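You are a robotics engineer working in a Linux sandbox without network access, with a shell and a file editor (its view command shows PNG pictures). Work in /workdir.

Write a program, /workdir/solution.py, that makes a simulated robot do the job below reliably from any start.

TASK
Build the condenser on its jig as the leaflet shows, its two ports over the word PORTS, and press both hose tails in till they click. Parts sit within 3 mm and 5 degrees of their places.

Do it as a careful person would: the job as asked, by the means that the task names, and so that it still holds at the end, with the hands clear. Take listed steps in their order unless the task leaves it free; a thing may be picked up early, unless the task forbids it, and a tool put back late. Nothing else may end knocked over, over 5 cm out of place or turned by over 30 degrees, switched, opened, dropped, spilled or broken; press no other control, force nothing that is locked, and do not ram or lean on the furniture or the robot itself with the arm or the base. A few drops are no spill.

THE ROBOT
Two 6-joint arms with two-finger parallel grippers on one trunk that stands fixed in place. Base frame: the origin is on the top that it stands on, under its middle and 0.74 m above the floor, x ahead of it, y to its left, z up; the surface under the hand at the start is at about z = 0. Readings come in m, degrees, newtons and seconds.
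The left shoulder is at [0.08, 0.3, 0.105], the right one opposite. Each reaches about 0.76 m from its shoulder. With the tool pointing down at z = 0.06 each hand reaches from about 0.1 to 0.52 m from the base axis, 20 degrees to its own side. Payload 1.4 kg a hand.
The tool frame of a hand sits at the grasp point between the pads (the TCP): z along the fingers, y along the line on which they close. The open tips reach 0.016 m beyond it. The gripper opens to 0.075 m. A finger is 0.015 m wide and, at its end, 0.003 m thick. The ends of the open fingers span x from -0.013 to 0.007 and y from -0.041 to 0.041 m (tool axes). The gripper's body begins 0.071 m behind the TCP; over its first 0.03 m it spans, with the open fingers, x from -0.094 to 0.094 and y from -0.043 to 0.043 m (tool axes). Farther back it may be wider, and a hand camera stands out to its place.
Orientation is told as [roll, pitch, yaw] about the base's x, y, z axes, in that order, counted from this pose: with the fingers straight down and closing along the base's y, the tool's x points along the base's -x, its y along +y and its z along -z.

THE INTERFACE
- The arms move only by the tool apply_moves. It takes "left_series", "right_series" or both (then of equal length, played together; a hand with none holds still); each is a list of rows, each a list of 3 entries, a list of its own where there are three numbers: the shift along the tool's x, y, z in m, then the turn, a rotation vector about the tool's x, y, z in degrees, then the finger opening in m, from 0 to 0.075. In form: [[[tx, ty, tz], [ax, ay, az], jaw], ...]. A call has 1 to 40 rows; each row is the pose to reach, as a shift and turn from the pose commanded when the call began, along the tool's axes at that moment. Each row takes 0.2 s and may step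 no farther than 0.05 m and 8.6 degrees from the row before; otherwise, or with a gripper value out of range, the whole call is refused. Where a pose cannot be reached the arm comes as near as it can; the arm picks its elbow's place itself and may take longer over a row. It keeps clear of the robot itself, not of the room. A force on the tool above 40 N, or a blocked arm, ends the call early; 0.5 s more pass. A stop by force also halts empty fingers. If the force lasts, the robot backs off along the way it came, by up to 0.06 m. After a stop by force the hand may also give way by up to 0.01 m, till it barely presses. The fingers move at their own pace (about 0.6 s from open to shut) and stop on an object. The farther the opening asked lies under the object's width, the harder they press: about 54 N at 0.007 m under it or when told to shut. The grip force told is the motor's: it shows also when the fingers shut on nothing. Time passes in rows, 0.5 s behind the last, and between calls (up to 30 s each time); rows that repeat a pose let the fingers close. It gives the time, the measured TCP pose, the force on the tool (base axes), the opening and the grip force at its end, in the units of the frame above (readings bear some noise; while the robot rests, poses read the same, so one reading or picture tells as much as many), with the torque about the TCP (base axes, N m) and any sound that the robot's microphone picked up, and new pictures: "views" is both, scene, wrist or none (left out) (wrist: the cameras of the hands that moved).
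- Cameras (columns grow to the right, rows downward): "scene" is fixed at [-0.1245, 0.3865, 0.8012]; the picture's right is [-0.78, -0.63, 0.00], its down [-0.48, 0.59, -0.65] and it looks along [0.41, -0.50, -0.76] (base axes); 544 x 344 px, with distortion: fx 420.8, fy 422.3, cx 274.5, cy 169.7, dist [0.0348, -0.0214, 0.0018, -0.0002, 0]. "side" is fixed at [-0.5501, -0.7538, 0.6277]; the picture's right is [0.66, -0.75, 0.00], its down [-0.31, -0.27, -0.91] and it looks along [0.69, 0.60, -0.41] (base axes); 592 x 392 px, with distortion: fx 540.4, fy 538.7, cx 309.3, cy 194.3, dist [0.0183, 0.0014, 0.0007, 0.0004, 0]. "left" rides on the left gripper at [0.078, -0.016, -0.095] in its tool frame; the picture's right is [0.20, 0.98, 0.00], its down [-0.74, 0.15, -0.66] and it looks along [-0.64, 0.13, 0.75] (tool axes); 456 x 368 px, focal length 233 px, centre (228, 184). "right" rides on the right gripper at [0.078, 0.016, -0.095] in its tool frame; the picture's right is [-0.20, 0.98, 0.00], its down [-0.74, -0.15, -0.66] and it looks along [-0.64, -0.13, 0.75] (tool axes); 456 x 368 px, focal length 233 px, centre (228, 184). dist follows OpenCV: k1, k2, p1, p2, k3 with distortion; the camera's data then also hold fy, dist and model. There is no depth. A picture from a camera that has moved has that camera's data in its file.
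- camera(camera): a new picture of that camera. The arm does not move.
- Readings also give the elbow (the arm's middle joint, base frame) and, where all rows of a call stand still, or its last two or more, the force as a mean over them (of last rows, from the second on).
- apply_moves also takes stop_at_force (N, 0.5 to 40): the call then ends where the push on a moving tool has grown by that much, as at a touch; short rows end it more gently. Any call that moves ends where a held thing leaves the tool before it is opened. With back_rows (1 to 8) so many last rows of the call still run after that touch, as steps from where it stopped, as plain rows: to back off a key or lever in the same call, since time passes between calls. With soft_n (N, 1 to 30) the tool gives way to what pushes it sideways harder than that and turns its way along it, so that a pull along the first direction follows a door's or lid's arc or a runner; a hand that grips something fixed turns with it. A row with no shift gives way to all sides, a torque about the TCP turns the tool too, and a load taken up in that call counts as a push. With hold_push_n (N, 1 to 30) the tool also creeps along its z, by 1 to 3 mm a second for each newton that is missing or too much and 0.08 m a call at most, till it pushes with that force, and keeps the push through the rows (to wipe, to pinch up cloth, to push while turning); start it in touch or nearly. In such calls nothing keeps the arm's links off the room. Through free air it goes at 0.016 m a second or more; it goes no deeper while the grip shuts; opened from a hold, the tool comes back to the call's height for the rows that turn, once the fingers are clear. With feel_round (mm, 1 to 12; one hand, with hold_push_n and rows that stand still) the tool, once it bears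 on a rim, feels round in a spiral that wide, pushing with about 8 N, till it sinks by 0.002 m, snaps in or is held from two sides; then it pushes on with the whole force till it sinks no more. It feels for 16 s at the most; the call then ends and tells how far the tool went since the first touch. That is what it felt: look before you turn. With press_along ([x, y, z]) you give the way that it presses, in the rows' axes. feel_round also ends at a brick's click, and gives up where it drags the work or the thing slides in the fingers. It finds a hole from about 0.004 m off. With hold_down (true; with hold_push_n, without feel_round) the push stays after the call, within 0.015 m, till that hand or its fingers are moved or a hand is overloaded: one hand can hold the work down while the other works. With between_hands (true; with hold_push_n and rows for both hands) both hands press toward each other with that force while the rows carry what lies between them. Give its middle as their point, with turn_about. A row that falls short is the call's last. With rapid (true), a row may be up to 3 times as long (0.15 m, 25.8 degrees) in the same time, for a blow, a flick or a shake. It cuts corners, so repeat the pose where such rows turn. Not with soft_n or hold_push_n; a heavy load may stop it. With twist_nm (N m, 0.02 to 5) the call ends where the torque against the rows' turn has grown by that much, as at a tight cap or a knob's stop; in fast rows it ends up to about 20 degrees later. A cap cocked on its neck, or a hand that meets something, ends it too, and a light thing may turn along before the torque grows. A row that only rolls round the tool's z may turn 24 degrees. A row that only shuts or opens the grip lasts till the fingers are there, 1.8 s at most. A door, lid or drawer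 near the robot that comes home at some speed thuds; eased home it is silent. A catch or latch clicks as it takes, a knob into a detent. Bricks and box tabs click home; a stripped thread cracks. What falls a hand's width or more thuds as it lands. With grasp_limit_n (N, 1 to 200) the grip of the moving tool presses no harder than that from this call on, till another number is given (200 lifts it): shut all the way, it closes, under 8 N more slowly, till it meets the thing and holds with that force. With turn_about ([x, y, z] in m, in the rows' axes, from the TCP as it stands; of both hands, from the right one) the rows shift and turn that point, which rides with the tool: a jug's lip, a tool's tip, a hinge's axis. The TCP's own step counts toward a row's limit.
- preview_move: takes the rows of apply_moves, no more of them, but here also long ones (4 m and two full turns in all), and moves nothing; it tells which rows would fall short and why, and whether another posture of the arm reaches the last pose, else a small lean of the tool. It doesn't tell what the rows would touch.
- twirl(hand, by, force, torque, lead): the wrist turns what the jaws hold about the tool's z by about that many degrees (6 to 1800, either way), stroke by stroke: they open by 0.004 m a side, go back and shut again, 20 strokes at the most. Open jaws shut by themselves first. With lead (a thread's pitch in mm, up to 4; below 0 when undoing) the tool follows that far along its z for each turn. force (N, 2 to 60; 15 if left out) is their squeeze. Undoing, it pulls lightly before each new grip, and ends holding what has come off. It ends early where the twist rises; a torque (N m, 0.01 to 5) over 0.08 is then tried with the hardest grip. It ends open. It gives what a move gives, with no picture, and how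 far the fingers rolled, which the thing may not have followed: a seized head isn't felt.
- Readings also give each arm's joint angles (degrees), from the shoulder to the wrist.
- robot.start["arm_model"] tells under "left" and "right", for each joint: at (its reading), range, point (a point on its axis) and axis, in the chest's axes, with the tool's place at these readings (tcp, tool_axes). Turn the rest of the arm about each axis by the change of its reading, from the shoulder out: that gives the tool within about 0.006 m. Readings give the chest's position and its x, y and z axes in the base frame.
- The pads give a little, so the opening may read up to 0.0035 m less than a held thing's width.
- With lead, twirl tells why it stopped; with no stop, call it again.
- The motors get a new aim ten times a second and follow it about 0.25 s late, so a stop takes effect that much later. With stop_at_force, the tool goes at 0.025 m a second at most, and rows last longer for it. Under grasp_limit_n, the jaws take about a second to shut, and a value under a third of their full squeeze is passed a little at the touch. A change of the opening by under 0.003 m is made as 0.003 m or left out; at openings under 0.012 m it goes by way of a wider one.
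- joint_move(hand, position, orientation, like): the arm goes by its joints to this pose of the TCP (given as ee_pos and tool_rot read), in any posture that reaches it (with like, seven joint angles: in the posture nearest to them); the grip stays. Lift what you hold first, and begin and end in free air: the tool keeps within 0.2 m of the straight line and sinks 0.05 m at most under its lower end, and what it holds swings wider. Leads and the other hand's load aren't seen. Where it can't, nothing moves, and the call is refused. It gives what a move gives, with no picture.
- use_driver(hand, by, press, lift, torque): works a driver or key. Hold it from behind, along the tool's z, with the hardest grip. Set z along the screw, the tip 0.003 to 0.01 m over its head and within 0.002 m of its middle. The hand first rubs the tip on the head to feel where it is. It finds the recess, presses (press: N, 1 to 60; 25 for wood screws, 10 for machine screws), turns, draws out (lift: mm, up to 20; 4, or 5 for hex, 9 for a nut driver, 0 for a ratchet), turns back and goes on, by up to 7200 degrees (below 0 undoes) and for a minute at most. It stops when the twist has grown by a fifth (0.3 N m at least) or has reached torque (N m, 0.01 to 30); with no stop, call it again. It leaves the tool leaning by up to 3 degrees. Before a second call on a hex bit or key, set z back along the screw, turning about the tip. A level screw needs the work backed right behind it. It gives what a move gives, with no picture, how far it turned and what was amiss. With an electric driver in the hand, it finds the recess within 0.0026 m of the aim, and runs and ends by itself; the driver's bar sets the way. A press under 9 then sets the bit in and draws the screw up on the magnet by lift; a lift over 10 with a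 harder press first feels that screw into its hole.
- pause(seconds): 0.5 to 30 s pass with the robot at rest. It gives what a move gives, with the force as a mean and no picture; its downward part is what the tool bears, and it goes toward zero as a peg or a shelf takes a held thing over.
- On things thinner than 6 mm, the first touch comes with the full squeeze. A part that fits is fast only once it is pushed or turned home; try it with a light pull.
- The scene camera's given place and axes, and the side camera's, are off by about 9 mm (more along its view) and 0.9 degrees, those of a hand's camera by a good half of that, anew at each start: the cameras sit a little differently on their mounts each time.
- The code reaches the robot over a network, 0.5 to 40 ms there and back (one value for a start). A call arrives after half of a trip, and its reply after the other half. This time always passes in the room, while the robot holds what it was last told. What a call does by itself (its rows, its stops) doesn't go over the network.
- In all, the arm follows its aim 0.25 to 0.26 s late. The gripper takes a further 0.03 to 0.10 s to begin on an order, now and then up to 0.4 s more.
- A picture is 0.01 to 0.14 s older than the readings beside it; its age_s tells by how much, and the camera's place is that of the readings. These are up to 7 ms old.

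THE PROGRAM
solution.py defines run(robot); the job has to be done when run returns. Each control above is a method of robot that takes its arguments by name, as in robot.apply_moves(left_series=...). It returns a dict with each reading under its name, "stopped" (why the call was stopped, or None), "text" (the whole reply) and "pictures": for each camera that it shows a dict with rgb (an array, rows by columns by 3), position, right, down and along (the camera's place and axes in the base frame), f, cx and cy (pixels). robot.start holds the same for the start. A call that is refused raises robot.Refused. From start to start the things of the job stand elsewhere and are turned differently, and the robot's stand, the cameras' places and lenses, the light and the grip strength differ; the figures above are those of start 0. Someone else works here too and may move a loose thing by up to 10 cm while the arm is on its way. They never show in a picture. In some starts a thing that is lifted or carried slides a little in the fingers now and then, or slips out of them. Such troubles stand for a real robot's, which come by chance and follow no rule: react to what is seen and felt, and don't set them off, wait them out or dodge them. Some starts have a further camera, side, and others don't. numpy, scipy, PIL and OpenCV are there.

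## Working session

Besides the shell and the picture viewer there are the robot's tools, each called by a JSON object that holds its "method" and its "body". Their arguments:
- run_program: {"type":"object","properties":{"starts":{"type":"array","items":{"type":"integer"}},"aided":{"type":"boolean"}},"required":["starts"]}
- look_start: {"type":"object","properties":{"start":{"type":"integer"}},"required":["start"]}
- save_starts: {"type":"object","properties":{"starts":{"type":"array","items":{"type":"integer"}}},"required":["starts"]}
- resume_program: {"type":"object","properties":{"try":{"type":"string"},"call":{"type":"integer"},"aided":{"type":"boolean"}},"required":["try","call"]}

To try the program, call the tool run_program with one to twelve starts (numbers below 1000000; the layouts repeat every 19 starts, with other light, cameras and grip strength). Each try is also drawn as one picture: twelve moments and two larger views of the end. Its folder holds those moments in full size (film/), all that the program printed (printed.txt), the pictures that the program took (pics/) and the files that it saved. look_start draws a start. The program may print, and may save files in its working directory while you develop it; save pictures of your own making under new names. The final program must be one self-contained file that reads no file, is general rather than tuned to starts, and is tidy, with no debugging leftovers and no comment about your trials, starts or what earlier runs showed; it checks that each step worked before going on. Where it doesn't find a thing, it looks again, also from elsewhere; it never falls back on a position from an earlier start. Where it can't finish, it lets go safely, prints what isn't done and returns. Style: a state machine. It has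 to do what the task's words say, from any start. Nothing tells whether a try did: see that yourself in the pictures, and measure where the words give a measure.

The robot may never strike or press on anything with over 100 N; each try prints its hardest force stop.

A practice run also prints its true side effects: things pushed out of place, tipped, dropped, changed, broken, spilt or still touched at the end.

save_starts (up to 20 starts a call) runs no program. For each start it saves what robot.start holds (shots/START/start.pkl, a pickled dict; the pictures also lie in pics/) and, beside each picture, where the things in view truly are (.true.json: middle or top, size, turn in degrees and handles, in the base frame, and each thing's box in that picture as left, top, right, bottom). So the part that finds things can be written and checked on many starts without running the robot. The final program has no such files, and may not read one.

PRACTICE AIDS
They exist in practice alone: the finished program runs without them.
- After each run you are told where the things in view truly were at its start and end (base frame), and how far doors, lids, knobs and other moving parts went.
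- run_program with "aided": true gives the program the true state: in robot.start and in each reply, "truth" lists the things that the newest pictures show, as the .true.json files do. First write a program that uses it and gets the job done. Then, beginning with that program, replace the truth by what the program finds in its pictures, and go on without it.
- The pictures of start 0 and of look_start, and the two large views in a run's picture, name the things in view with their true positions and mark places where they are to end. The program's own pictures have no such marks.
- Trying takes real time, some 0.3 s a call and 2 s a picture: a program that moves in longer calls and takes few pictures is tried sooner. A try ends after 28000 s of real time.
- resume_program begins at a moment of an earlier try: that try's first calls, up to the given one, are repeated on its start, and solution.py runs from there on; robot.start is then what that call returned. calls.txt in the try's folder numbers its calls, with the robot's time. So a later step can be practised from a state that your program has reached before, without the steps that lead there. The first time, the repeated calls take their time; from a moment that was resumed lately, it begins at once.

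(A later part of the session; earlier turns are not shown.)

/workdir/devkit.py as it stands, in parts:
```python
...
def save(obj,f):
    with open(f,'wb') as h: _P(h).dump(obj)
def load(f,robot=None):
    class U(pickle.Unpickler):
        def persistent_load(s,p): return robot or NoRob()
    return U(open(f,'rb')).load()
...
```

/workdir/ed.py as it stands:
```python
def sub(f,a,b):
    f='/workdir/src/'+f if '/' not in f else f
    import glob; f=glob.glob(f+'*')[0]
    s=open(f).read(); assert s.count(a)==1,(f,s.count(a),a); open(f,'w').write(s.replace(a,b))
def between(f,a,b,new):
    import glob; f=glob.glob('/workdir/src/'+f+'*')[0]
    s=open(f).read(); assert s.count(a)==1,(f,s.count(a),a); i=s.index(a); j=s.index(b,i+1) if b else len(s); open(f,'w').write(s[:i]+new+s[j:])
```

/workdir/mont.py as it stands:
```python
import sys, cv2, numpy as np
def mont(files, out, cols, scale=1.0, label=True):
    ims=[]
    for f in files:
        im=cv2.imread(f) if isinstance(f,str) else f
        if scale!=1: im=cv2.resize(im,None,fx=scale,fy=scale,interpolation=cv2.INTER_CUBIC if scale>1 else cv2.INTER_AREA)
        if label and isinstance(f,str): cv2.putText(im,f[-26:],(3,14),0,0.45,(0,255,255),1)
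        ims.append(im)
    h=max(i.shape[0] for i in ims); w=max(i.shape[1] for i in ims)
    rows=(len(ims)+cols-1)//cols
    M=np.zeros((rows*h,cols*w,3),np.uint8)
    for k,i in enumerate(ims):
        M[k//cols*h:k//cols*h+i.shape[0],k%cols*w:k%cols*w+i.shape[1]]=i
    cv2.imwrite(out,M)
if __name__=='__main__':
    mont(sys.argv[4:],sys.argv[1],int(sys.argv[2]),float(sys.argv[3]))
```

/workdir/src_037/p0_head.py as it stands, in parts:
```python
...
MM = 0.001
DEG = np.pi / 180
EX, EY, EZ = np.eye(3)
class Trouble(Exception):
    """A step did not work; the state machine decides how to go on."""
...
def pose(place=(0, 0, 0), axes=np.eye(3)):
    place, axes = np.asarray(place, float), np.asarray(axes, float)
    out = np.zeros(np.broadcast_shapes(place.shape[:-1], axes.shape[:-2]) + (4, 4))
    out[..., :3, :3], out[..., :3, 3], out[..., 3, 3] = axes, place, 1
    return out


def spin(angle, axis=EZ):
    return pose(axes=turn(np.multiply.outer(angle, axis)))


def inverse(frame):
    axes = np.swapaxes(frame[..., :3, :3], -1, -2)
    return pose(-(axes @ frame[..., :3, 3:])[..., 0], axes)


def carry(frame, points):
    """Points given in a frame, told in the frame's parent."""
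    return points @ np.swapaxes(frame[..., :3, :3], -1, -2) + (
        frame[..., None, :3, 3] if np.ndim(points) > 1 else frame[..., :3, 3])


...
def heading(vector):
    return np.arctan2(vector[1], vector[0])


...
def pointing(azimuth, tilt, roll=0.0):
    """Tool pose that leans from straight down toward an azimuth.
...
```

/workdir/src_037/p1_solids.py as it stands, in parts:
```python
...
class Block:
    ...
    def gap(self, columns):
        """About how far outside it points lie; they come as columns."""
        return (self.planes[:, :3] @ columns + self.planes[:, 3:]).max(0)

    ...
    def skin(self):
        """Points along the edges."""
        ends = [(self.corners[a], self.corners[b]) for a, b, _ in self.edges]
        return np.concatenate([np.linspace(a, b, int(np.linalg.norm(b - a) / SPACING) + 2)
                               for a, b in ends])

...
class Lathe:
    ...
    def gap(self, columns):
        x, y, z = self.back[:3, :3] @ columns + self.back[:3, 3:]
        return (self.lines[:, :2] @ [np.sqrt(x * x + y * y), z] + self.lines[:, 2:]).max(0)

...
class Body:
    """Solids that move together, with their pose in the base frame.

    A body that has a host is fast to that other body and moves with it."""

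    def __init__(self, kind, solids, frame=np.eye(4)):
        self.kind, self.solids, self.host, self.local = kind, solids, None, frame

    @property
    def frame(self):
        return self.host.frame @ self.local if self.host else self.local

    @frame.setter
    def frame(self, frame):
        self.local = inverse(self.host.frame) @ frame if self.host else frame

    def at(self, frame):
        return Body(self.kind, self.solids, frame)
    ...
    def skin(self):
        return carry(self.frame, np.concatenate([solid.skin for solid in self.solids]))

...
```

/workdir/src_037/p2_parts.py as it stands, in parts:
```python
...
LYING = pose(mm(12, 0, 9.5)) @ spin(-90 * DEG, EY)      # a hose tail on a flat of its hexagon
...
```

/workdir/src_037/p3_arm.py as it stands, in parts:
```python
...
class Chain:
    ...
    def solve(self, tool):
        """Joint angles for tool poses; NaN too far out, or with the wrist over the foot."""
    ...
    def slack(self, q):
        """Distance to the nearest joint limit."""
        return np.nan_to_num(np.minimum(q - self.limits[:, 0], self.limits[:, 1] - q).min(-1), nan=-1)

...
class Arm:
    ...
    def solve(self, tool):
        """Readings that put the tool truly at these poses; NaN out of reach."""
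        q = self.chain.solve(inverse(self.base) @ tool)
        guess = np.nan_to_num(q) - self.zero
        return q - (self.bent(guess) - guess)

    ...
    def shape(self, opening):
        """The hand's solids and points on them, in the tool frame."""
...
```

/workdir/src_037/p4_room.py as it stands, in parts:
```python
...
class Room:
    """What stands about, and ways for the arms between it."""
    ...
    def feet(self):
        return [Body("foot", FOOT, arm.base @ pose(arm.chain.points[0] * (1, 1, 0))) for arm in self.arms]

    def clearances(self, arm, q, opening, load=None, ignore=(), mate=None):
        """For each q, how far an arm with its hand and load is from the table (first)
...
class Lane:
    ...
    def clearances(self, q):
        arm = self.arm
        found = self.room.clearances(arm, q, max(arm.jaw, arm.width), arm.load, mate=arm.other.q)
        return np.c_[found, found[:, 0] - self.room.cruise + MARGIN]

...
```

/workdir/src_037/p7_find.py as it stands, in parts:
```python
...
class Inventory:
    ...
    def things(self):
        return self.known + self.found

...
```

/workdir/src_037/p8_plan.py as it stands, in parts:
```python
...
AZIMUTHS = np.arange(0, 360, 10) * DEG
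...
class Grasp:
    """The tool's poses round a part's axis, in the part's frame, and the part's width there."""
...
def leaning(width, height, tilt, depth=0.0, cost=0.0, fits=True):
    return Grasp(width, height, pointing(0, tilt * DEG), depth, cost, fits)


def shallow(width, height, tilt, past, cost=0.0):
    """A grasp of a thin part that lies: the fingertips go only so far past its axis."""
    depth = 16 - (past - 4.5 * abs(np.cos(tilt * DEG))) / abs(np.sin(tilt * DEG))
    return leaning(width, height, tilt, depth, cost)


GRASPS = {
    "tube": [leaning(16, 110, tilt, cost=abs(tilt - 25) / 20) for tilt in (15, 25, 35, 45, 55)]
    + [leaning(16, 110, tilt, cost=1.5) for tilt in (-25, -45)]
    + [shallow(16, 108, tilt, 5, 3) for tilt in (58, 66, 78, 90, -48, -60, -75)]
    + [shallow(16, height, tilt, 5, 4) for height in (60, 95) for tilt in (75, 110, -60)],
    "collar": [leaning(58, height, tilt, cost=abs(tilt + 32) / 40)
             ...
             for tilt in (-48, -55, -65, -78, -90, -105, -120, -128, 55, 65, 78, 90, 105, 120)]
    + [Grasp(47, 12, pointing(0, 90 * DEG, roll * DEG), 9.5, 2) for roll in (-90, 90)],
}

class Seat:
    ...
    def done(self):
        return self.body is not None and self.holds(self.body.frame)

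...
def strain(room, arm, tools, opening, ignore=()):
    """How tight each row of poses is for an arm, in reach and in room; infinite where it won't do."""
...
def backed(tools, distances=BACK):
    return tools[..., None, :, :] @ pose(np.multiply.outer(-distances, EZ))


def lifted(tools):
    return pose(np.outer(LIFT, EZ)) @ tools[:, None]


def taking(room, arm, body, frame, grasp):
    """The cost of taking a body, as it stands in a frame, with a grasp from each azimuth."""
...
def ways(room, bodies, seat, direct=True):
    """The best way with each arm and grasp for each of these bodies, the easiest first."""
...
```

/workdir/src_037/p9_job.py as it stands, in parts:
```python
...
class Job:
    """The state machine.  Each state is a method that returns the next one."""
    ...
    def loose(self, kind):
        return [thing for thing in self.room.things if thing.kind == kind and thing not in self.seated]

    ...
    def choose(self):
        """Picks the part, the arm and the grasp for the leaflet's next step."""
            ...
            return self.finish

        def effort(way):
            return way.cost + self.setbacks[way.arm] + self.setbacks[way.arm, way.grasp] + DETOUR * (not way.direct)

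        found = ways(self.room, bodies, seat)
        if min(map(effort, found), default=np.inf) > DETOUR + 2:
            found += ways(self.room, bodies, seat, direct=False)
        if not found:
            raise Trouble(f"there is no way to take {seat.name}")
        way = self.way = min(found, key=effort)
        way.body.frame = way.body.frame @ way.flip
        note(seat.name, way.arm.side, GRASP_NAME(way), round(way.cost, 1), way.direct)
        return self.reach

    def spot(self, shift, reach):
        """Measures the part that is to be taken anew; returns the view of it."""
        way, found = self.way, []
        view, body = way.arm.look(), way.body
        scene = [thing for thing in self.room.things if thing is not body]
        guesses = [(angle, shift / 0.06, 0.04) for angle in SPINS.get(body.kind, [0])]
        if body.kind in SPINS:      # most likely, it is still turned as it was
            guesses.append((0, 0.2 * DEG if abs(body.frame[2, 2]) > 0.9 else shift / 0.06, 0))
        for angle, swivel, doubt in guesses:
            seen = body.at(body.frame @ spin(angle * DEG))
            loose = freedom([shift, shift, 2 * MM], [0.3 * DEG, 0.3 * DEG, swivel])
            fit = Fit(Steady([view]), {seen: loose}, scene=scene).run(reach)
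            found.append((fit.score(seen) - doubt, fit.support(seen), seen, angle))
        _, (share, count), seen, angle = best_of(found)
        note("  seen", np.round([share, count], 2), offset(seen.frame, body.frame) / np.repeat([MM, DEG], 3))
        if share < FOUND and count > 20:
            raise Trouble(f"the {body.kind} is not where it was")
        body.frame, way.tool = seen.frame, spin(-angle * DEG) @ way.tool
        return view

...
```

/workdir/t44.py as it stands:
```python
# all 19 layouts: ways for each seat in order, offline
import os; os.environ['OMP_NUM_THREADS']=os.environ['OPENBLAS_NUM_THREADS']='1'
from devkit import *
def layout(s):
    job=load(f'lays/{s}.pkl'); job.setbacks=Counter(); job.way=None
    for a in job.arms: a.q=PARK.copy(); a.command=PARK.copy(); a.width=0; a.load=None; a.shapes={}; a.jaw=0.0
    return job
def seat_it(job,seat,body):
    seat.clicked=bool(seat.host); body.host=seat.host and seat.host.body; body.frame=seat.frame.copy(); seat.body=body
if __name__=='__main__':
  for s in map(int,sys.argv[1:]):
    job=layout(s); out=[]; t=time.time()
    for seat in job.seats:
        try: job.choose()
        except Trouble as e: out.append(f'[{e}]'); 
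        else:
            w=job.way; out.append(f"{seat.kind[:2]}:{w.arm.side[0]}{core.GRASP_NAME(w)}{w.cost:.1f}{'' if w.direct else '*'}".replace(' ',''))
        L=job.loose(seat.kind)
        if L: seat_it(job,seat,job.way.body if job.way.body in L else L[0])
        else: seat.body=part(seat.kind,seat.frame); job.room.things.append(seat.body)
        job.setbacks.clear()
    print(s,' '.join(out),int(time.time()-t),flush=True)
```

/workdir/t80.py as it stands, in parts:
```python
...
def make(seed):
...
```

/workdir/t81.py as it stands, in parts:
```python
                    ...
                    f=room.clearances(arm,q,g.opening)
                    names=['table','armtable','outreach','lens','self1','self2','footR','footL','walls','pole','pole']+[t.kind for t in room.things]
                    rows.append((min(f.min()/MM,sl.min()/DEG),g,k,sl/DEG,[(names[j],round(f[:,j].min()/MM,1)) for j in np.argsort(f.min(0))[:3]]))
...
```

```bash
cd /workdir && cat > t83.py <<'E'
# tails near the right foot: share without a way
from t80 import *
import pickle
def case(s):
    r=np.random.default_rng(s+5000); job,J=make(s); room=job.room
    for seat in job.seats:
        if seat.kind=='tail': break
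        seat_it(job,seat,job.loose(seat.kind)[0])
    a,b=job.loose('tail'); room.things.remove(b)
    for _ in range(5000):
        p=np.r_[J+(r.uniform(-.21,.03),r.uniform(-.3,-.03)),0]
        a.frame=pose(p)@spin(r.uniform(-41,40)*DEG)@LYING
        if 12*MM<room.feet[0].gap(a.skin()).min()<70*MM and all(o.gap(a.skin()).min()>25*MM for o in room.things if o is not a): return job,seat,a,J
    raise KeyError
def cases(lo,hi):
    for s in range(lo,hi):
        f=f'/tmp/case{s}.pkl'
        if not os.path.exists(f):
            try: save(case(s),f)
            except KeyError: save(None,f)
        c=load(f)
        if c:
            for arm in c[0].arms: arm.shapes={}
            yield s,*c
if __name__=='__main__':
    bad=[];n=0
    for s,job,seat,a,J in cases(int(sys.argv[1]),int(sys.argv[2])):
        w=ways(job.room,[a],seat,direct=False); n+=1
        if not w: bad.append(s); print(s,J,carry(a.frame,12*MM*EZ)[:2].round(3),round(heading(a.frame[:3,2])/DEG),'foot',round(job.room.feet[0].gap(a.skin()).min()/MM),{o.kind:round(o.gap(a.skin()).min()/MM) for o in job.room.things if o is not a and o.gap(a.skin()).min()<0.07},flush=True)
    print('bad',len(bad),'of',n,bad)
E
time (timeout 560 python3 t83.py 0 60 > /tmp/a.txt 2>&1 &  timeout 560 python3 t83.py 60 120 > /tmp/b.txt 2>&1; wait); cat /tmp/a.txt /tmp/b.txt
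```

```text
9 [ 0.29 -0.1 ] [ 0.14 -0.22] -170 foot 15 {'jig': 68}
28 [ 0.34 -0.05] [ 0.16 -0.32] 180 foot 23 {}
30 [ 0.29 -0.05] [ 0.15 -0.35] -161 foot 27 {}
34 [ 0.24 -0.05] [ 0.12 -0.17] 144 foot 18 {'jig': 52}
35 [ 0.29 -0.05] [ 0.13 -0.24] -163 foot 14 {'collar': 48}
36 [0.34 0.  ] [ 0.14 -0.28] 145 foot 15 {'cone': 41}
50 [ 0.24 -0.1 ] [ 0.16 -0.29] 177 foot 29 {}
bad 7 of 60 [9, 28, 30, 34, 35, 36, 50]
62 [ 0.29 -0.1 ] [ 0.16 -0.32] 170 foot 19 {}
65 [ 0.34 -0.15] [ 0.15 -0.22] -169 foot 32 {'cone': 38}
68 [ 0.29 -0.1 ] [ 0.16 -0.27] -147 foot 25 {}
70 [ 0.34 -0.05] [ 0.13 -0.24] 149 foot 12 {}
82 [ 0.29 -0.15] [ 0.16 -0.26] -145 foot 34 {'jig': 46}
83 [ 0.29 -0.15] [ 0.14 -0.23] -140 foot 26 {'jig': 65}
84 [ 0.34 -0.05] [ 0.15 -0.28] -144 foot 15 {}
92 [ 0.29 -0.1 ] [ 0.15 -0.31] -142 foot 21 {}
104 [ 0.29 -0.15] [ 0.14 -0.25] 144 foot 18 {}
106 [0.29 0.  ] [ 0.14 -0.27] 149 foot 13 {}
108 [ 0.24 -0.05] [ 0.07 -0.17] -155 foot 20 {}
109 [0.29 0.  ] [ 0.15 -0.3 ] -155 foot 17 {'cone': 61}
110 [ 0.34 -0.05] [ 0.16 -0.32] 155 foot 21 {'cone': 36}
bad 13 of 60 [62, 65, 68, 70, 82, 83, 84, 92, 104, 106, 108, 109, 110]
real	0m30.961s
user	0m55.522s
sys	0m3.117s
```

```bash
cd /workdir && cat > t84.py <<'E'
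from t83 import *
BAD=[9,28,30,34,35,36,50,62,65,68,70,82,83,84,92,104,106,108,109,110]
TIL=(-48,-55,-65,-78,-90,-105,-120,-128,55,65,78,90,105,120)
def yawed(g,yaw,height):
    # turned about the vertical (part's x when lying) through the grip point
    h=Grasp(g.width/MM,0,np.eye(4)); h.opening=g.opening
    lean=inverse(pose(height*MM*EZ))@g.tools[0]
    h.tools=pose(height*MM*EZ)@spin(AZIMUTHS)@spin(yaw*DEG,EX)@lean
    return h
sets={'base':GRASPS['tail'],
 'stub':[shallow(12,-8,t,6.5) for t in TIL],
 'hex2':[shallow(22,2,t,6.5) for t in TIL],
 'barb32':[shallow(12,32,t,6.5) for t in TIL],
 'past4':[shallow(22,7,t,4) for t in TIL+(-135,-113)],
 'yaw15':[yawed(shallow(22,7,t,6.5),y,7) for t in TIL for y in(-15,15)],
 'yaw30':[yawed(shallow(22,7,t,6.5),y,7) for t in TIL for y in(-30,30)],
}
def ok(room,arm,body,g,back):
    tools=body.frame@g.tools
    able=carry(tools,arm.shape(g.opening)[1])[...,2].min(1)>2*MM
    if not able.any(): return False
    tools=tools[able]; a=np.isfinite(strain(room,arm,backed(tools),g.opening))
    if not a.any(): return False
    tools=tools[a]; a=np.isfinite(strain(room,arm,tools[:,None],g.width+8*MM))
    if not back: a&=np.isfinite(strain(room,arm,lifted(tools),g.width,[body]))
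    return a.any()
for s in BAD:
    _,job,seat,a,J=next(cases(s,s+1)); out=[]
    for name,G in sets.items():
        v=any(ok(job.room,arm,a,g,False) for arm in job.arms for g in G)
        b=v or any(ok(job.room,arm,a,g,True) for arm in job.arms for g in G)
        out.append(name if v else name+'(back)' if b else '-')
    print(s,*out,flush=True)
E
time python3 t84.py
```

```text
9 - stub - - past4 yaw15 -
28 - - hex2 - past4 yaw15 -
30 - - - - - - -
34 - stub - - - - -
35 - - - - - yaw15 -
36 - - - - - - -
50 - - - - past4 yaw15 -
62 - - hex2 - - yaw15 -
65 - stub - - - yaw15 yaw30
68 - - - - - yaw15 -
70 - - hex2 - past4 yaw15 -
82 - - - - - - -
83 - - hex2 - - - -
84 - - - - - - -
92 - - - - - - -
104 - - hex2 - - yaw15 -
106 - - - - - - -
108 - stub - - - - -
109 - - - - - - -
110 - - - - - - -
real	0m41.288s
user	0m36.508s
sys	0m3.211s
```

```bash
cd /workdir && cat > t85.py <<'E'
from t83 import *
BAD=[9,28,30,34,35,36,50,62,65,68,70,82,83,84,92,104,106,108,109,110]
TIL=(-48,-55,-65,-78,-90,-105,-113,-120,-128,55,65,78,90,105,120)
def yawed(g,yaw,height):
    h=Grasp(g.width/MM,0,np.eye(4)); h.opening=g.opening
    lean=inverse(pose(height*MM*EZ))@g.tools[0]
    h.tools=pose(height*MM*EZ)@spin(AZIMUTHS)@spin(yaw*DEG,EX)@lean
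    return h
G={(w,h,y,t):yawed(shallow(w,h,t,6.5),y,h) for w,h in((12,-8),(22,2),(22,7),(12,25)) for y in(-40,-25,-12,0,12,25,40) for t in TIL}
def best(room,arm,body,g):
    tools=body.frame@g.tools
    able=carry(tools,arm.shape(g.opening)[1])[...,2].min(1)>2*MM
    if not able.any(): return -99,None
    tools=np.concatenate([backed(tools[able]),lifted(tools[able])],1)
    q=arm.solve(tools); a=arm.chain.slack(q).min(1)>2*DEG
    if not a.any(): return -99,None
    f=room.clearances(arm,q[a].reshape(-1,6),g.opening,ignore=[body]).reshape(a.sum(),5,-1).min(1)[:,1:]
    k=f.min(1).argmax(); return round(f[k].min()/MM,1),f[k].argmin()+1
for s in BAD[int(sys.argv[1])::2]:
    _,job,seat,a,J=next(cases(s,s+1))
    names=['table','armtable','outreach','lens','self1','self2','footR','footL','walls','pole','pole']+[t.kind for t in job.room.things if t is not a]
    R=sorted([(*best(job.room,arm,a,g),arm.side[0],k) for arm in job.arms for k,g in G.items()],key=lambda r:-r[0])
    per={}
    for r in R: per.setdefault(abs(r[3][2]),r)
    print(s,*[f"| {r[0]} {names[r[1]] if r[1] else ''} {r[2]}{r[3]}".replace(', ',',') for y,r in sorted(per.items())],flush=True)
E
time (python3 t85.py 0 > /tmp/a.txt 2>&1 &  python3 t85.py 1 > /tmp/b.txt 2>&1; wait); cat /tmp/a.txt /tmp/b.txt | sort -n
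```

```text
9 | 6.3 jacket r(12,-8,0,-113) | 23.0 footR r(22,7,-12,-105) | 27.4 jig r(12,-8,-25,-105) | 28.8 footR r(12,-8,-40,-113)
28 | 16.8 self1 r(12,-8,0,-120) | 18.5 self1 r(12,-8,-12,-120) | 24.5 self1 r(12,-8,-25,-120) | 35.3 self1 r(12,-8,-40,-120)
30 | 1.2 self1 r(12,-8,0,-120) | 6.6 self1 r(12,-8,12,-120) | 8.5 footR r(12,-8,25,-120) | 15.8 footR r(12,-8,-40,-120)
34 | 5.1 footR r(12,-8,0,-105) | 8.3 footR r(12,-8,12,-105) | 12.9 footR r(12,-8,25,-90) | 17.4 footR r(12,-8,40,-105)
35 | -0.4 footR r(12,-8,0,-105) | 5.0 collar r(12,-8,-12,-105) | 15.5 collar r(12,-8,-25,-90) | 19.2 collar r(12,-8,-40,-105)
36 | -7.2 cone r(12,-8,0,-90) | -5.3 cone r(12,-8,-12,-90) | 1.1 footR r(12,-8,-25,-105) | -0.5 footR r(12,-8,-40,-120)
50 | 14.7 footR r(12,-8,0,-113) | 20.3 footR r(12,-8,-12,-113) | 20.0 footR r(22,2,-25,-113) | 32.3 cone r(12,-8,-40,-105)
62 | 14.9 self1 r(12,-8,0,-120) | 19.9 self1 r(12,-8,-12,-120) | 22.8 cone r(12,-8,-25,-120) | 29.3 cone r(12,-8,-40,-120)
65 | 2.5 cone r(12,-8,0,-90) | 6.1 cone r(22,7,-12,-78) | 14.9 cone l(12,-8,-25,120) | 20.0 footR r(12,-8,-40,-55)
68 | 8.1 jacket r(12,-8,0,-113) | 10.3 footR r(12,-8,-12,-113) | 29.0 footR r(12,-8,-25,-120) | 35.5 footR r(12,-8,-40,-120)
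70 | 13.7 footR r(12,-8,0,-113) | 15.4 footR r(12,-8,12,-113) | 18.3 footR r(12,-8,25,-120) | 12.5 footR r(12,-8,40,-120)
82 | -24.7 footR r(12,-8,0,-90) | -10.5 footR r(12,25,-12,-105) | 8.4 jacket r(22,2,-25,-113) | 12.6 jig r(12,-8,-40,-105)
83 | 10.1 jacket l(12,-8,0,120) | 10.9 footR l(12,-8,-12,120) | 4.5 jacket r(22,7,25,-113) | 12.3 jig r(12,-8,40,-113)
84 | -6.7 cone r(22,7,0,-120) | -5.5 cone r(12,-8,-12,-113) | 2.1 self1 r(12,-8,25,-120) | 6.8 footR r(12,-8,40,-120)
92 | -1.6 self1 r(12,-8,0,-120) | 0.7 self1 r(12,-8,-12,-120) | 8.9 self1 r(12,-8,-25,-120) | 13.4 footR r(12,-8,-40,-120)
104 | 12.3 footR r(12,-8,0,-113) | 14.2 footR r(12,-8,12,-105) | 17.0 footR r(12,-8,25,-120) | 1.7 footR r(22,2,40,-113)
106 | 9.5 footR r(12,-8,0,-113) | 8.5 footR r(12,-8,-12,-113) | 7.3 footR r(12,-8,-25,-120) | -2.4 footR r(12,-8,40,-113)
108 | 5.3 footR l(12,-8,0,-105) | 8.2 footR l(12,-8,12,-105) | 8.6 footR r(12,-8,25,-90) | 11.0 footR l(12,-8,-40,120)
109 | 6.2 self1 r(12,-8,0,-120) | 14.9 footR r(12,-8,-12,-120) | 17.2 footR r(12,-8,-25,-120) | 8.7 footR r(12,-8,-40,-113)
110 | -8.1 cone r(12,-8,0,-105) | -4.7 cone r(12,-8,-12,-105) | -2.7 lens r(12,-8,-25,-78) | -0.5 footR r(12,-8,-40,-78)
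real	0m35.653s
user	0m57.077s
sys	0m10.688s
```

```bash
cd /workdir && grep -h -A12 "hose tail" runs/03[56]_start*/log.txt | grep "width" | awk '{print int($NF+0.5)}' | sort -n | uniq -c | tr '\n' ';'; cat > t86.py <<'E'
from t83 import *
BAD=[9,28,30,34,35,36,50,62,65,68,70,82,83,84,92,104,106,108,109,110]
TIL=(-55,-78,-90,-105,-113,-120,65,90,105,120)
def yawed(g,yaw,height):
    h=Grasp(g.width/MM,0,np.eye(4)); h.opening=g.opening
    lean=inverse(pose(height*MM*EZ))@g.tools[0]
    h.tools=pose(height*MM*EZ)@spin(AZIMUTHS)@spin(yaw*DEG,EX)@lean
    return h
G={(w,h,y,t):yawed(shallow(w,h,t,6.5),y,h) for w,h in((12,-10),(22,3),(22,7),(12,25)) for y in(-28,-14,0,14,28) for t in TIL}
import pickle
res={}
for s in BAD[int(sys.argv[1])::2]:
    _,job,seat,a,J=next(cases(s,s+1))
    res[s]={k:min(taking(job.room,arm,a,a.frame,g).min() for arm in job.arms) for k,g in G.items()}
pickle.dump(res,open(f'/tmp/r{sys.argv[1]}.pkl','wb'))
E
time (python3 t86.py 0 &  python3 t86.py 1; wait); python3 - <<'E'
import pickle,numpy as np
R={**pickle.load(open('/tmp/r0.pkl','rb')),**pickle.load(open('/tmp/r1.pkl','rb'))}
for fam in sorted({(k[0],k[1],abs(k[2])) for k in R[9]}):
    print(fam,[s for s in sorted(R) if any(np.isfinite(v) for k,v in R[s].items() if (k[0],k[1],abs(k[2]))==fam)])
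for t in sorted({k[3] for k in R[9]}):
    print(t,[s for s in sorted(R) if any(np.isfinite(v) for k,v in R[s].items() if k[3]==t)])
E
```

```text
      1 -10;      1 10;     13 20;     52 21;      1 46;(12, -10, 0) [9, 28, 30, 34, 50, 62, 65, 68, 70, 83, 104, 106, 108, 109]
(12, -10, 14) [9, 34, 35, 70, 104, 108]
(12, -10, 28) []
(12, 25, 0) []
(12, 25, 14) []
(12, 25, 28) []
(22, 3, 0) [9, 28, 50, 62, 70, 83, 104]
(22, 3, 14) [9, 28, 35, 50, 62, 65, 68, 70, 104]
(22, 3, 28) []
(22, 7, 0) [9, 50]
(22, 7, 14) [9, 28, 35, 50, 62, 65, 68, 70, 104]
(22, 7, 28) [9, 50, 65]
-120 [9, 28, 30, 34, 50, 62, 68, 70, 104, 106, 109]
-113 [9, 28, 34, 35, 50, 62, 68, 70, 104, 106]
-105 [9, 34, 35, 50, 70, 104, 106, 108]
-90 [9, 34, 35, 50, 65, 70, 104, 108]
-78 [34, 65, 108]
-55 []
65 []
90 []
105 []
120 [65, 83]
real	0m23.232s
user	0m37.877s
sys	0m5.964s
```

```bash
cd /workdir && sed -i 's/for w,h in((12,-10),(22,3),(22,7),(12,25)) for y in(-28,-14,0,14,28) for t in TIL}/for w,h,ys in((12,-10,[0]),(12,-11,[0]),(25,3,[-28,28,-20,20]),(25,0,[-28,28,-20,20,0]),(15,-11,[-25,25,-35,35]),(15,-13,[-25,25,-35,35])) for y in ys for t in TIL}/' t86.py && (python3 t86.py 0 &  python3 t86.py 1; wait); python3 - <<'E'
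import pickle,numpy as np
R={**pickle.load(open('/tmp/r0.pkl','rb')),**pickle.load(open('/tmp/r1.pkl','rb'))}
for fam in sorted({(k[0],k[1],abs(k[2])) for k in R[9]}):
    print(fam,[s for s in sorted(R) if any(np.isfinite(v) for k,v in R[s].items() if (k[0],k[1],abs(k[2]))==fam)])
E
```

```text
(12, -11, 0) [9, 28, 30, 34, 50, 62, 65, 68, 70, 83, 104, 106, 108, 109]
(12, -10, 0) [9, 28, 30, 34, 50, 62, 65, 68, 70, 83, 104, 106, 108, 109]
(15, -13, 25) [9, 30, 34, 35, 50, 108]
(15, -13, 35) []
(15, -11, 25) []
(15, -11, 35) []
(25, 0, 0) [9, 28, 50, 62, 70, 83, 104]
(25, 0, 20) [9, 28, 30, 34, 35, 50, 62, 65, 68, 70, 104]
(25, 0, 28) [9, 30, 34, 35, 50, 65]
(25, 3, 20) [9, 28, 35, 50, 62, 65, 68, 70, 104]
(25, 3, 28) [9, 28, 30, 34, 35, 50, 62, 68, 70, 82, 83, 104, 109]
```

```bash
cd /workdir && python3 - <<'E'
from ed import *
sub('p8','''def shallow(width, height, tilt, past, cost=0.0):
    """A grasp of a thin part that lies: the fingertips go only so far past its axis."""
    depth = 16 - (past - 4.5 * abs(np.cos(tilt * DEG))) / abs(np.sin(tilt * DEG))
    return leaning(width, height, tilt, depth, cost)
''','''def shallow(width, height, tilt, past, cost=0.0, fits=True):
    """A grasp of a thin part that lies: the fingertips go only so far past its axis."""
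    depth = 16 - (past - 4.5 * abs(np.cos(tilt * DEG))) / abs(np.sin(tilt * DEG))
    return leaning(width, height, tilt, depth, cost, fits)
''')
sub('p8','''    + [Grasp(47, 12, pointing(0, 90 * DEG, roll * DEG), 9.5, 2) for roll in (-90, 90)],
''','''    + [shallow(12, -10, tilt, 6.5, 3, fits=False) for tilt in (-78, -90, -105, -113, -120, 90, 105, 120)]
    + [Grasp(47, 12, pointing(0, 90 * DEG, roll * DEG), 9.5, 2, fits=False) for roll in (-90, 90)],
''')
sub('p4','''    @property
    def feet(self):''','''    def without(self, thing):
        room = Room(self.arms)
        room.things = [other for other in self.things if other is not thing]
        return room

    @property
    def feet(self):''')
sub('p9','''        if not found:
            raise Trouble(f"there is no way to take {seat.name}")
''','''        found = found or self.ways_to_clear(bodies, seat)
        if not found:
            raise Trouble(f"there is no way to take {seat.name}")
''')
sub('p9','''    def spot(self, shift, reach):''','''    def ways_to_clear(self, bodies, seat):
        """Ways to put aside another loose part that keeps the hands from these."""
        seats = {later.kind: later for later in self.seats}
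        return [way for kind, later in seats.items() for thing in self.loose(kind)
                if thing not in bodies and ways(self.room.without(thing), bodies, seat, direct=False)
                for way in ways(self.room, [thing], later, direct=False)]

    def spot(self, shift, reach):''')
E
python3 build.py; cat > t87.py <<'E'
from t83 import *
BAD=[9,28,30,34,35,36,50,62,65,68,70,82,83,84,92,104,106,108,109,110]
for s in BAD[int(sys.argv[1])::2]:
    _,job,seat,a,J=next(cases(s,s+1)); t=time.time()
    try: job.choose(); w=job.way; print(s,w.body.kind,w.arm.side,core.GRASP_NAME(w),round(w.cost,1),w.direct,int(time.time()-t),flush=True)
    except Trouble as e: print(s,e,int(time.time()-t),flush=True)
E
(python3 t87.py 0 > /tmp/a.txt 2>&1 &  python3 t87.py 1 > /tmp/b.txt 2>&1; wait); cat /tmp/a.txt /tmp/b.txt | sort -n; cat dev_run.py; grep -n "def inject" -A32 devkit.py
```

```text
unused in move {'step'}
9 tail right (-14, -113) 5.9 False 2
28 tail right (-16, -120) 5.3 False 2
30 tail right (-16, -120) 7.2 False 2
34 tail right (-13, -105) 5.3 False 3
35 collar right (22, -33) 1.2 False 4
36 cone right (64, 30) 0.4 False 3
50 tail right (-14, -113) 5.1 False 2
62 tail right (-16, -120) 5.3 False 2
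65 tail right (-10, -90) 7.0 False 2
68 tail right (-14, -113) 6.2 False 2
70 tail right (-14, -113) 4.9 False 2
82 there is no way to take the lower hose tail 2
83 tail left (-16, 120) 5.5 False 2
84 cone right (64, -30) 0.4 False 3
92 there is no way to take the lower hose tail 2
104 tail right (-14, -113) 5.0 False 2
106 tail right (-14, -113) 5.3 False 2
108 tail left (-13, -105) 5.7 False 2
109 tail right (-16, -120) 5.9 False 2
110 cone right (64, -30) 0.4 False 3
import sys
# usage: dev_run.py RESUME|- UNTIL-expression [patch body]
r=None if sys.argv[1]=='-' else sys.argv[1]
patch=sys.argv[3] if len(sys.argv)>3 else 'pass'
open('/workdir/solution.py','w').write(f'''import os; os.environ['OMP_NUM_THREADS']=os.environ['OPENBLAS_NUM_THREADS']='1'
import sys; sys.path.insert(0,'/workdir')
from devkit import *
def patch(job):
    {patch}
def run(robot):
    drive(robot,resume={r!r},until=lambda job,name: {sys.argv[2]},patch=patch)
''')
120:def inject(job,seats,seed=0,tilt=50):
121-    """dev: lets the part for these seat numbers fall once, during the first sweep of its carry"""
122-    todo=set(seats); rng=np.random.default_rng(seed); osweep=core.Arm.sweep
123-    def sweep(s,goal):
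124-        k=job.seats.index(job.way.seat) if job.way else None
125-        if s.load is None or k not in todo: return osweep(s,goal)
126-        todo.discard(k)
127-        for _ in range(300):
128-            t=nudged(s.tool,np.r_[rng.normal(size=2)*0.03,rng.uniform(0.01,0.06),unit(rng.normal(size=3)*[1,1,0.5])*tilt*DEG*rng.uniform(0.6,1.2)])
129-            q=s.solve(t)
130-            if s.chain.slack(q)>3*DEG and job.room.clearances(s,q[None],s.width,s.load,mate=s.other.q).min()>0.02: break
131-        else: q=s.q
132-        core.Arm.sweep=osweep
133-        try: job.room.go(s,q)
134-        except Trouble: pass
135-        core.Arm.sweep=sweep
136-        core.note('!! injected drop',s.load.kind,(s.tool@s.load.frame)[:3,3]/MM,(s.tool@s.load.frame)[:3,2])
137-        load,s.load=s.load,None; s.grip(0.075); s.grip(0); s.load=load; s.drive([s.command])
138-    core.Arm.sweep=sweep
139-def _bset(s,d):
140-    if 'frame' in d: d['local']=d.pop('frame'); d['host']=None
141-    s.__dict__.update(d)
142-core.Body.__setstate__=_bset
143-
144-def _miss(self):
145-    back = inverse(self.way.seat.frame)
146-    return offset(back @ self.held(), back @ self.way.seat.nearest(self.held(), 0.0))
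147-core.Job.miss=_miss
148-def _gname(way):
149-    t=way.grasp.tools[0]; return (round(t[2,3]/MM),round(float(np.degrees(np.arctan2(t[0,2],-t[2,2])))))
150-core.GRASP_NAME=_gname
151-
152-core.LAST=[None]
```

```bash
cd /workdir && cat >> devkit.py <<'E'

def force_new(job):
    """dev: first pick of each tail by its stub; the cone is said to block the upper tail"""
    oways=core.ways; ochoose=job.choose; done=set(); S={}
    def ways(room,bodies,seat,direct=True):
        cone=[t for t in room.things if t.kind=='cone']
        if S.get('choosing') and seat is job.seats[7] and cone and 'cone' not in done: return []
        found=oways(room,bodies,seat,direct)
        if S.get('choosing') and seat.kind=='tail' and seat.name not in done:
            if direct: return []
            near=min(bodies,key=lambda b:job.room.feet[0].gap(b.skin()).min())
            stub=[w for w in found if not w.grasp.fits and w.grasp.width<0.02 and w.body is near]
            return stub or found
        return found
    core.ways=ways
    def choose(self):
        S['choosing']=True
        try: nxt=OCHOOSE(self)
        finally: S['choosing']=False
        if nxt==self.reach: done.add('cone' if self.way.body.kind=='cone' else self.way.seat.name)
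        return nxt
    OCHOOSE=core.Job.choose; core.Job.choose=choose
E
sed -n '/^def drive/,/^def inject/p' devkit.py; python3 dev_run.py - "False" "force_new(job)"; cat ov.sh
```

```text
def drive(robot,resume=None,until=None,pics=True,patch=None,maxsteps=400):
    """runs the state machine, logging to log.txt, pickling at each state"""
    robot=Rob(robot); log=open('log.txt','w',buffering=1); os.makedirs('st',exist_ok=True); os.makedirs('fit',exist_ok=True)
    core.note=lambda *w: print(*[fmt(x) for x in w],file=log)
    orun=core.Fit.run; cnt=[0]
    def frun(s,*a,**k):
        if pics and len(s.views)==2: save((s,a),'fit/%04d_%03d.pkl'%(robot.n,cnt[0]+1))
        r=orun(s,*a,**k)
        if pics and len(s.views)==2:
            cnt[0]+=1; cv2.imwrite('fit/%04d_%03d.jpg'%(robot.n,cnt[0]),np.hstack([draw(v,s.bodies,2) for v in s.views]),[1,90])
        return r
    core.Fit.run=frun
    odrive=core.Arm.drive
    def adrive(s,*a,**k):
        r=odrive(s,*a,**k)
        if not r: core.note('!! drive',robot.n,s.reply['stopped'],s.reply['text'][:250].replace('\n',' '))
        return r
    core.Arm.drive=adrive
    if resume:
        job,name,n=load('/workdir/runs/'+resume,robot); robot.n=n
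        for a in job.arms: a.clicked=False; a.read(robot.start)
        job.__dict__={'setbacks':Counter(),'inspections':0,'straight':False,'surveys':1,**job.__dict__}
        if job.way: job.way.__dict__={'tries':0,**job.way.__dict__}
        for b in job.room.things: b.solids=MODELS[b.kind]
        if job.seats:
            new=seats_on(job.jig)
            for o,w in zip(job.seats,new):
                w.body=o.body; w.clicked=getattr(o,'clicked',False)
                if job.way and job.way.seat is o: job.way.seat=w
            job.seats=new
        state=getattr(job,name)
    else: job=Job(robot); state=job.wake
    if patch: state=patch(job) or state
    t=time.time()
    for _ in range(maxsteps):
        if not state or (until and until(job,state.__name__)): break
        core.note('>',state.__name__,robot.n,int(time.time()-t))
        save((job,state.__name__,robot.n),'st/%04d_%s.pkl'%(robot.n,state.__name__))
        try: state=job.step(state) if hasattr(job,'step') else state()
        except Exception: core.note(traceback.format_exc()[-900:]); break
    if state: save((job,state.__name__,robot.n),'st/%04d_end.pkl'%robot.n)
    pickle.dump(robot.log,open('calls.pkl','wb'))
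    print('calls',robot.n,'seated',len(job.seated),'wall',int(time.time()-t))
    return job,robot

def inject(job,seats,seed=0,tilt=50):
#!/bin/bash
# overview of a batch
for d in runs/$1_*; do echo "== ${d#runs/}: $(grep -E '^\*\*|!!|Error|put down' $d/log.txt | sed 's/\*\* trouble: //; s/the commanded.*//; s/!! injected //' | cut -c1-90 | tr '\n' ';')  aside: $(grep aside $d/log.txt | awk '{printf "%s ",$2}') push: $(grep -E 'push.*True' $d/log.txt | awk '{printf "%s ",$2}') moved $(grep -c MOVED $d/log.txt)"; done
```

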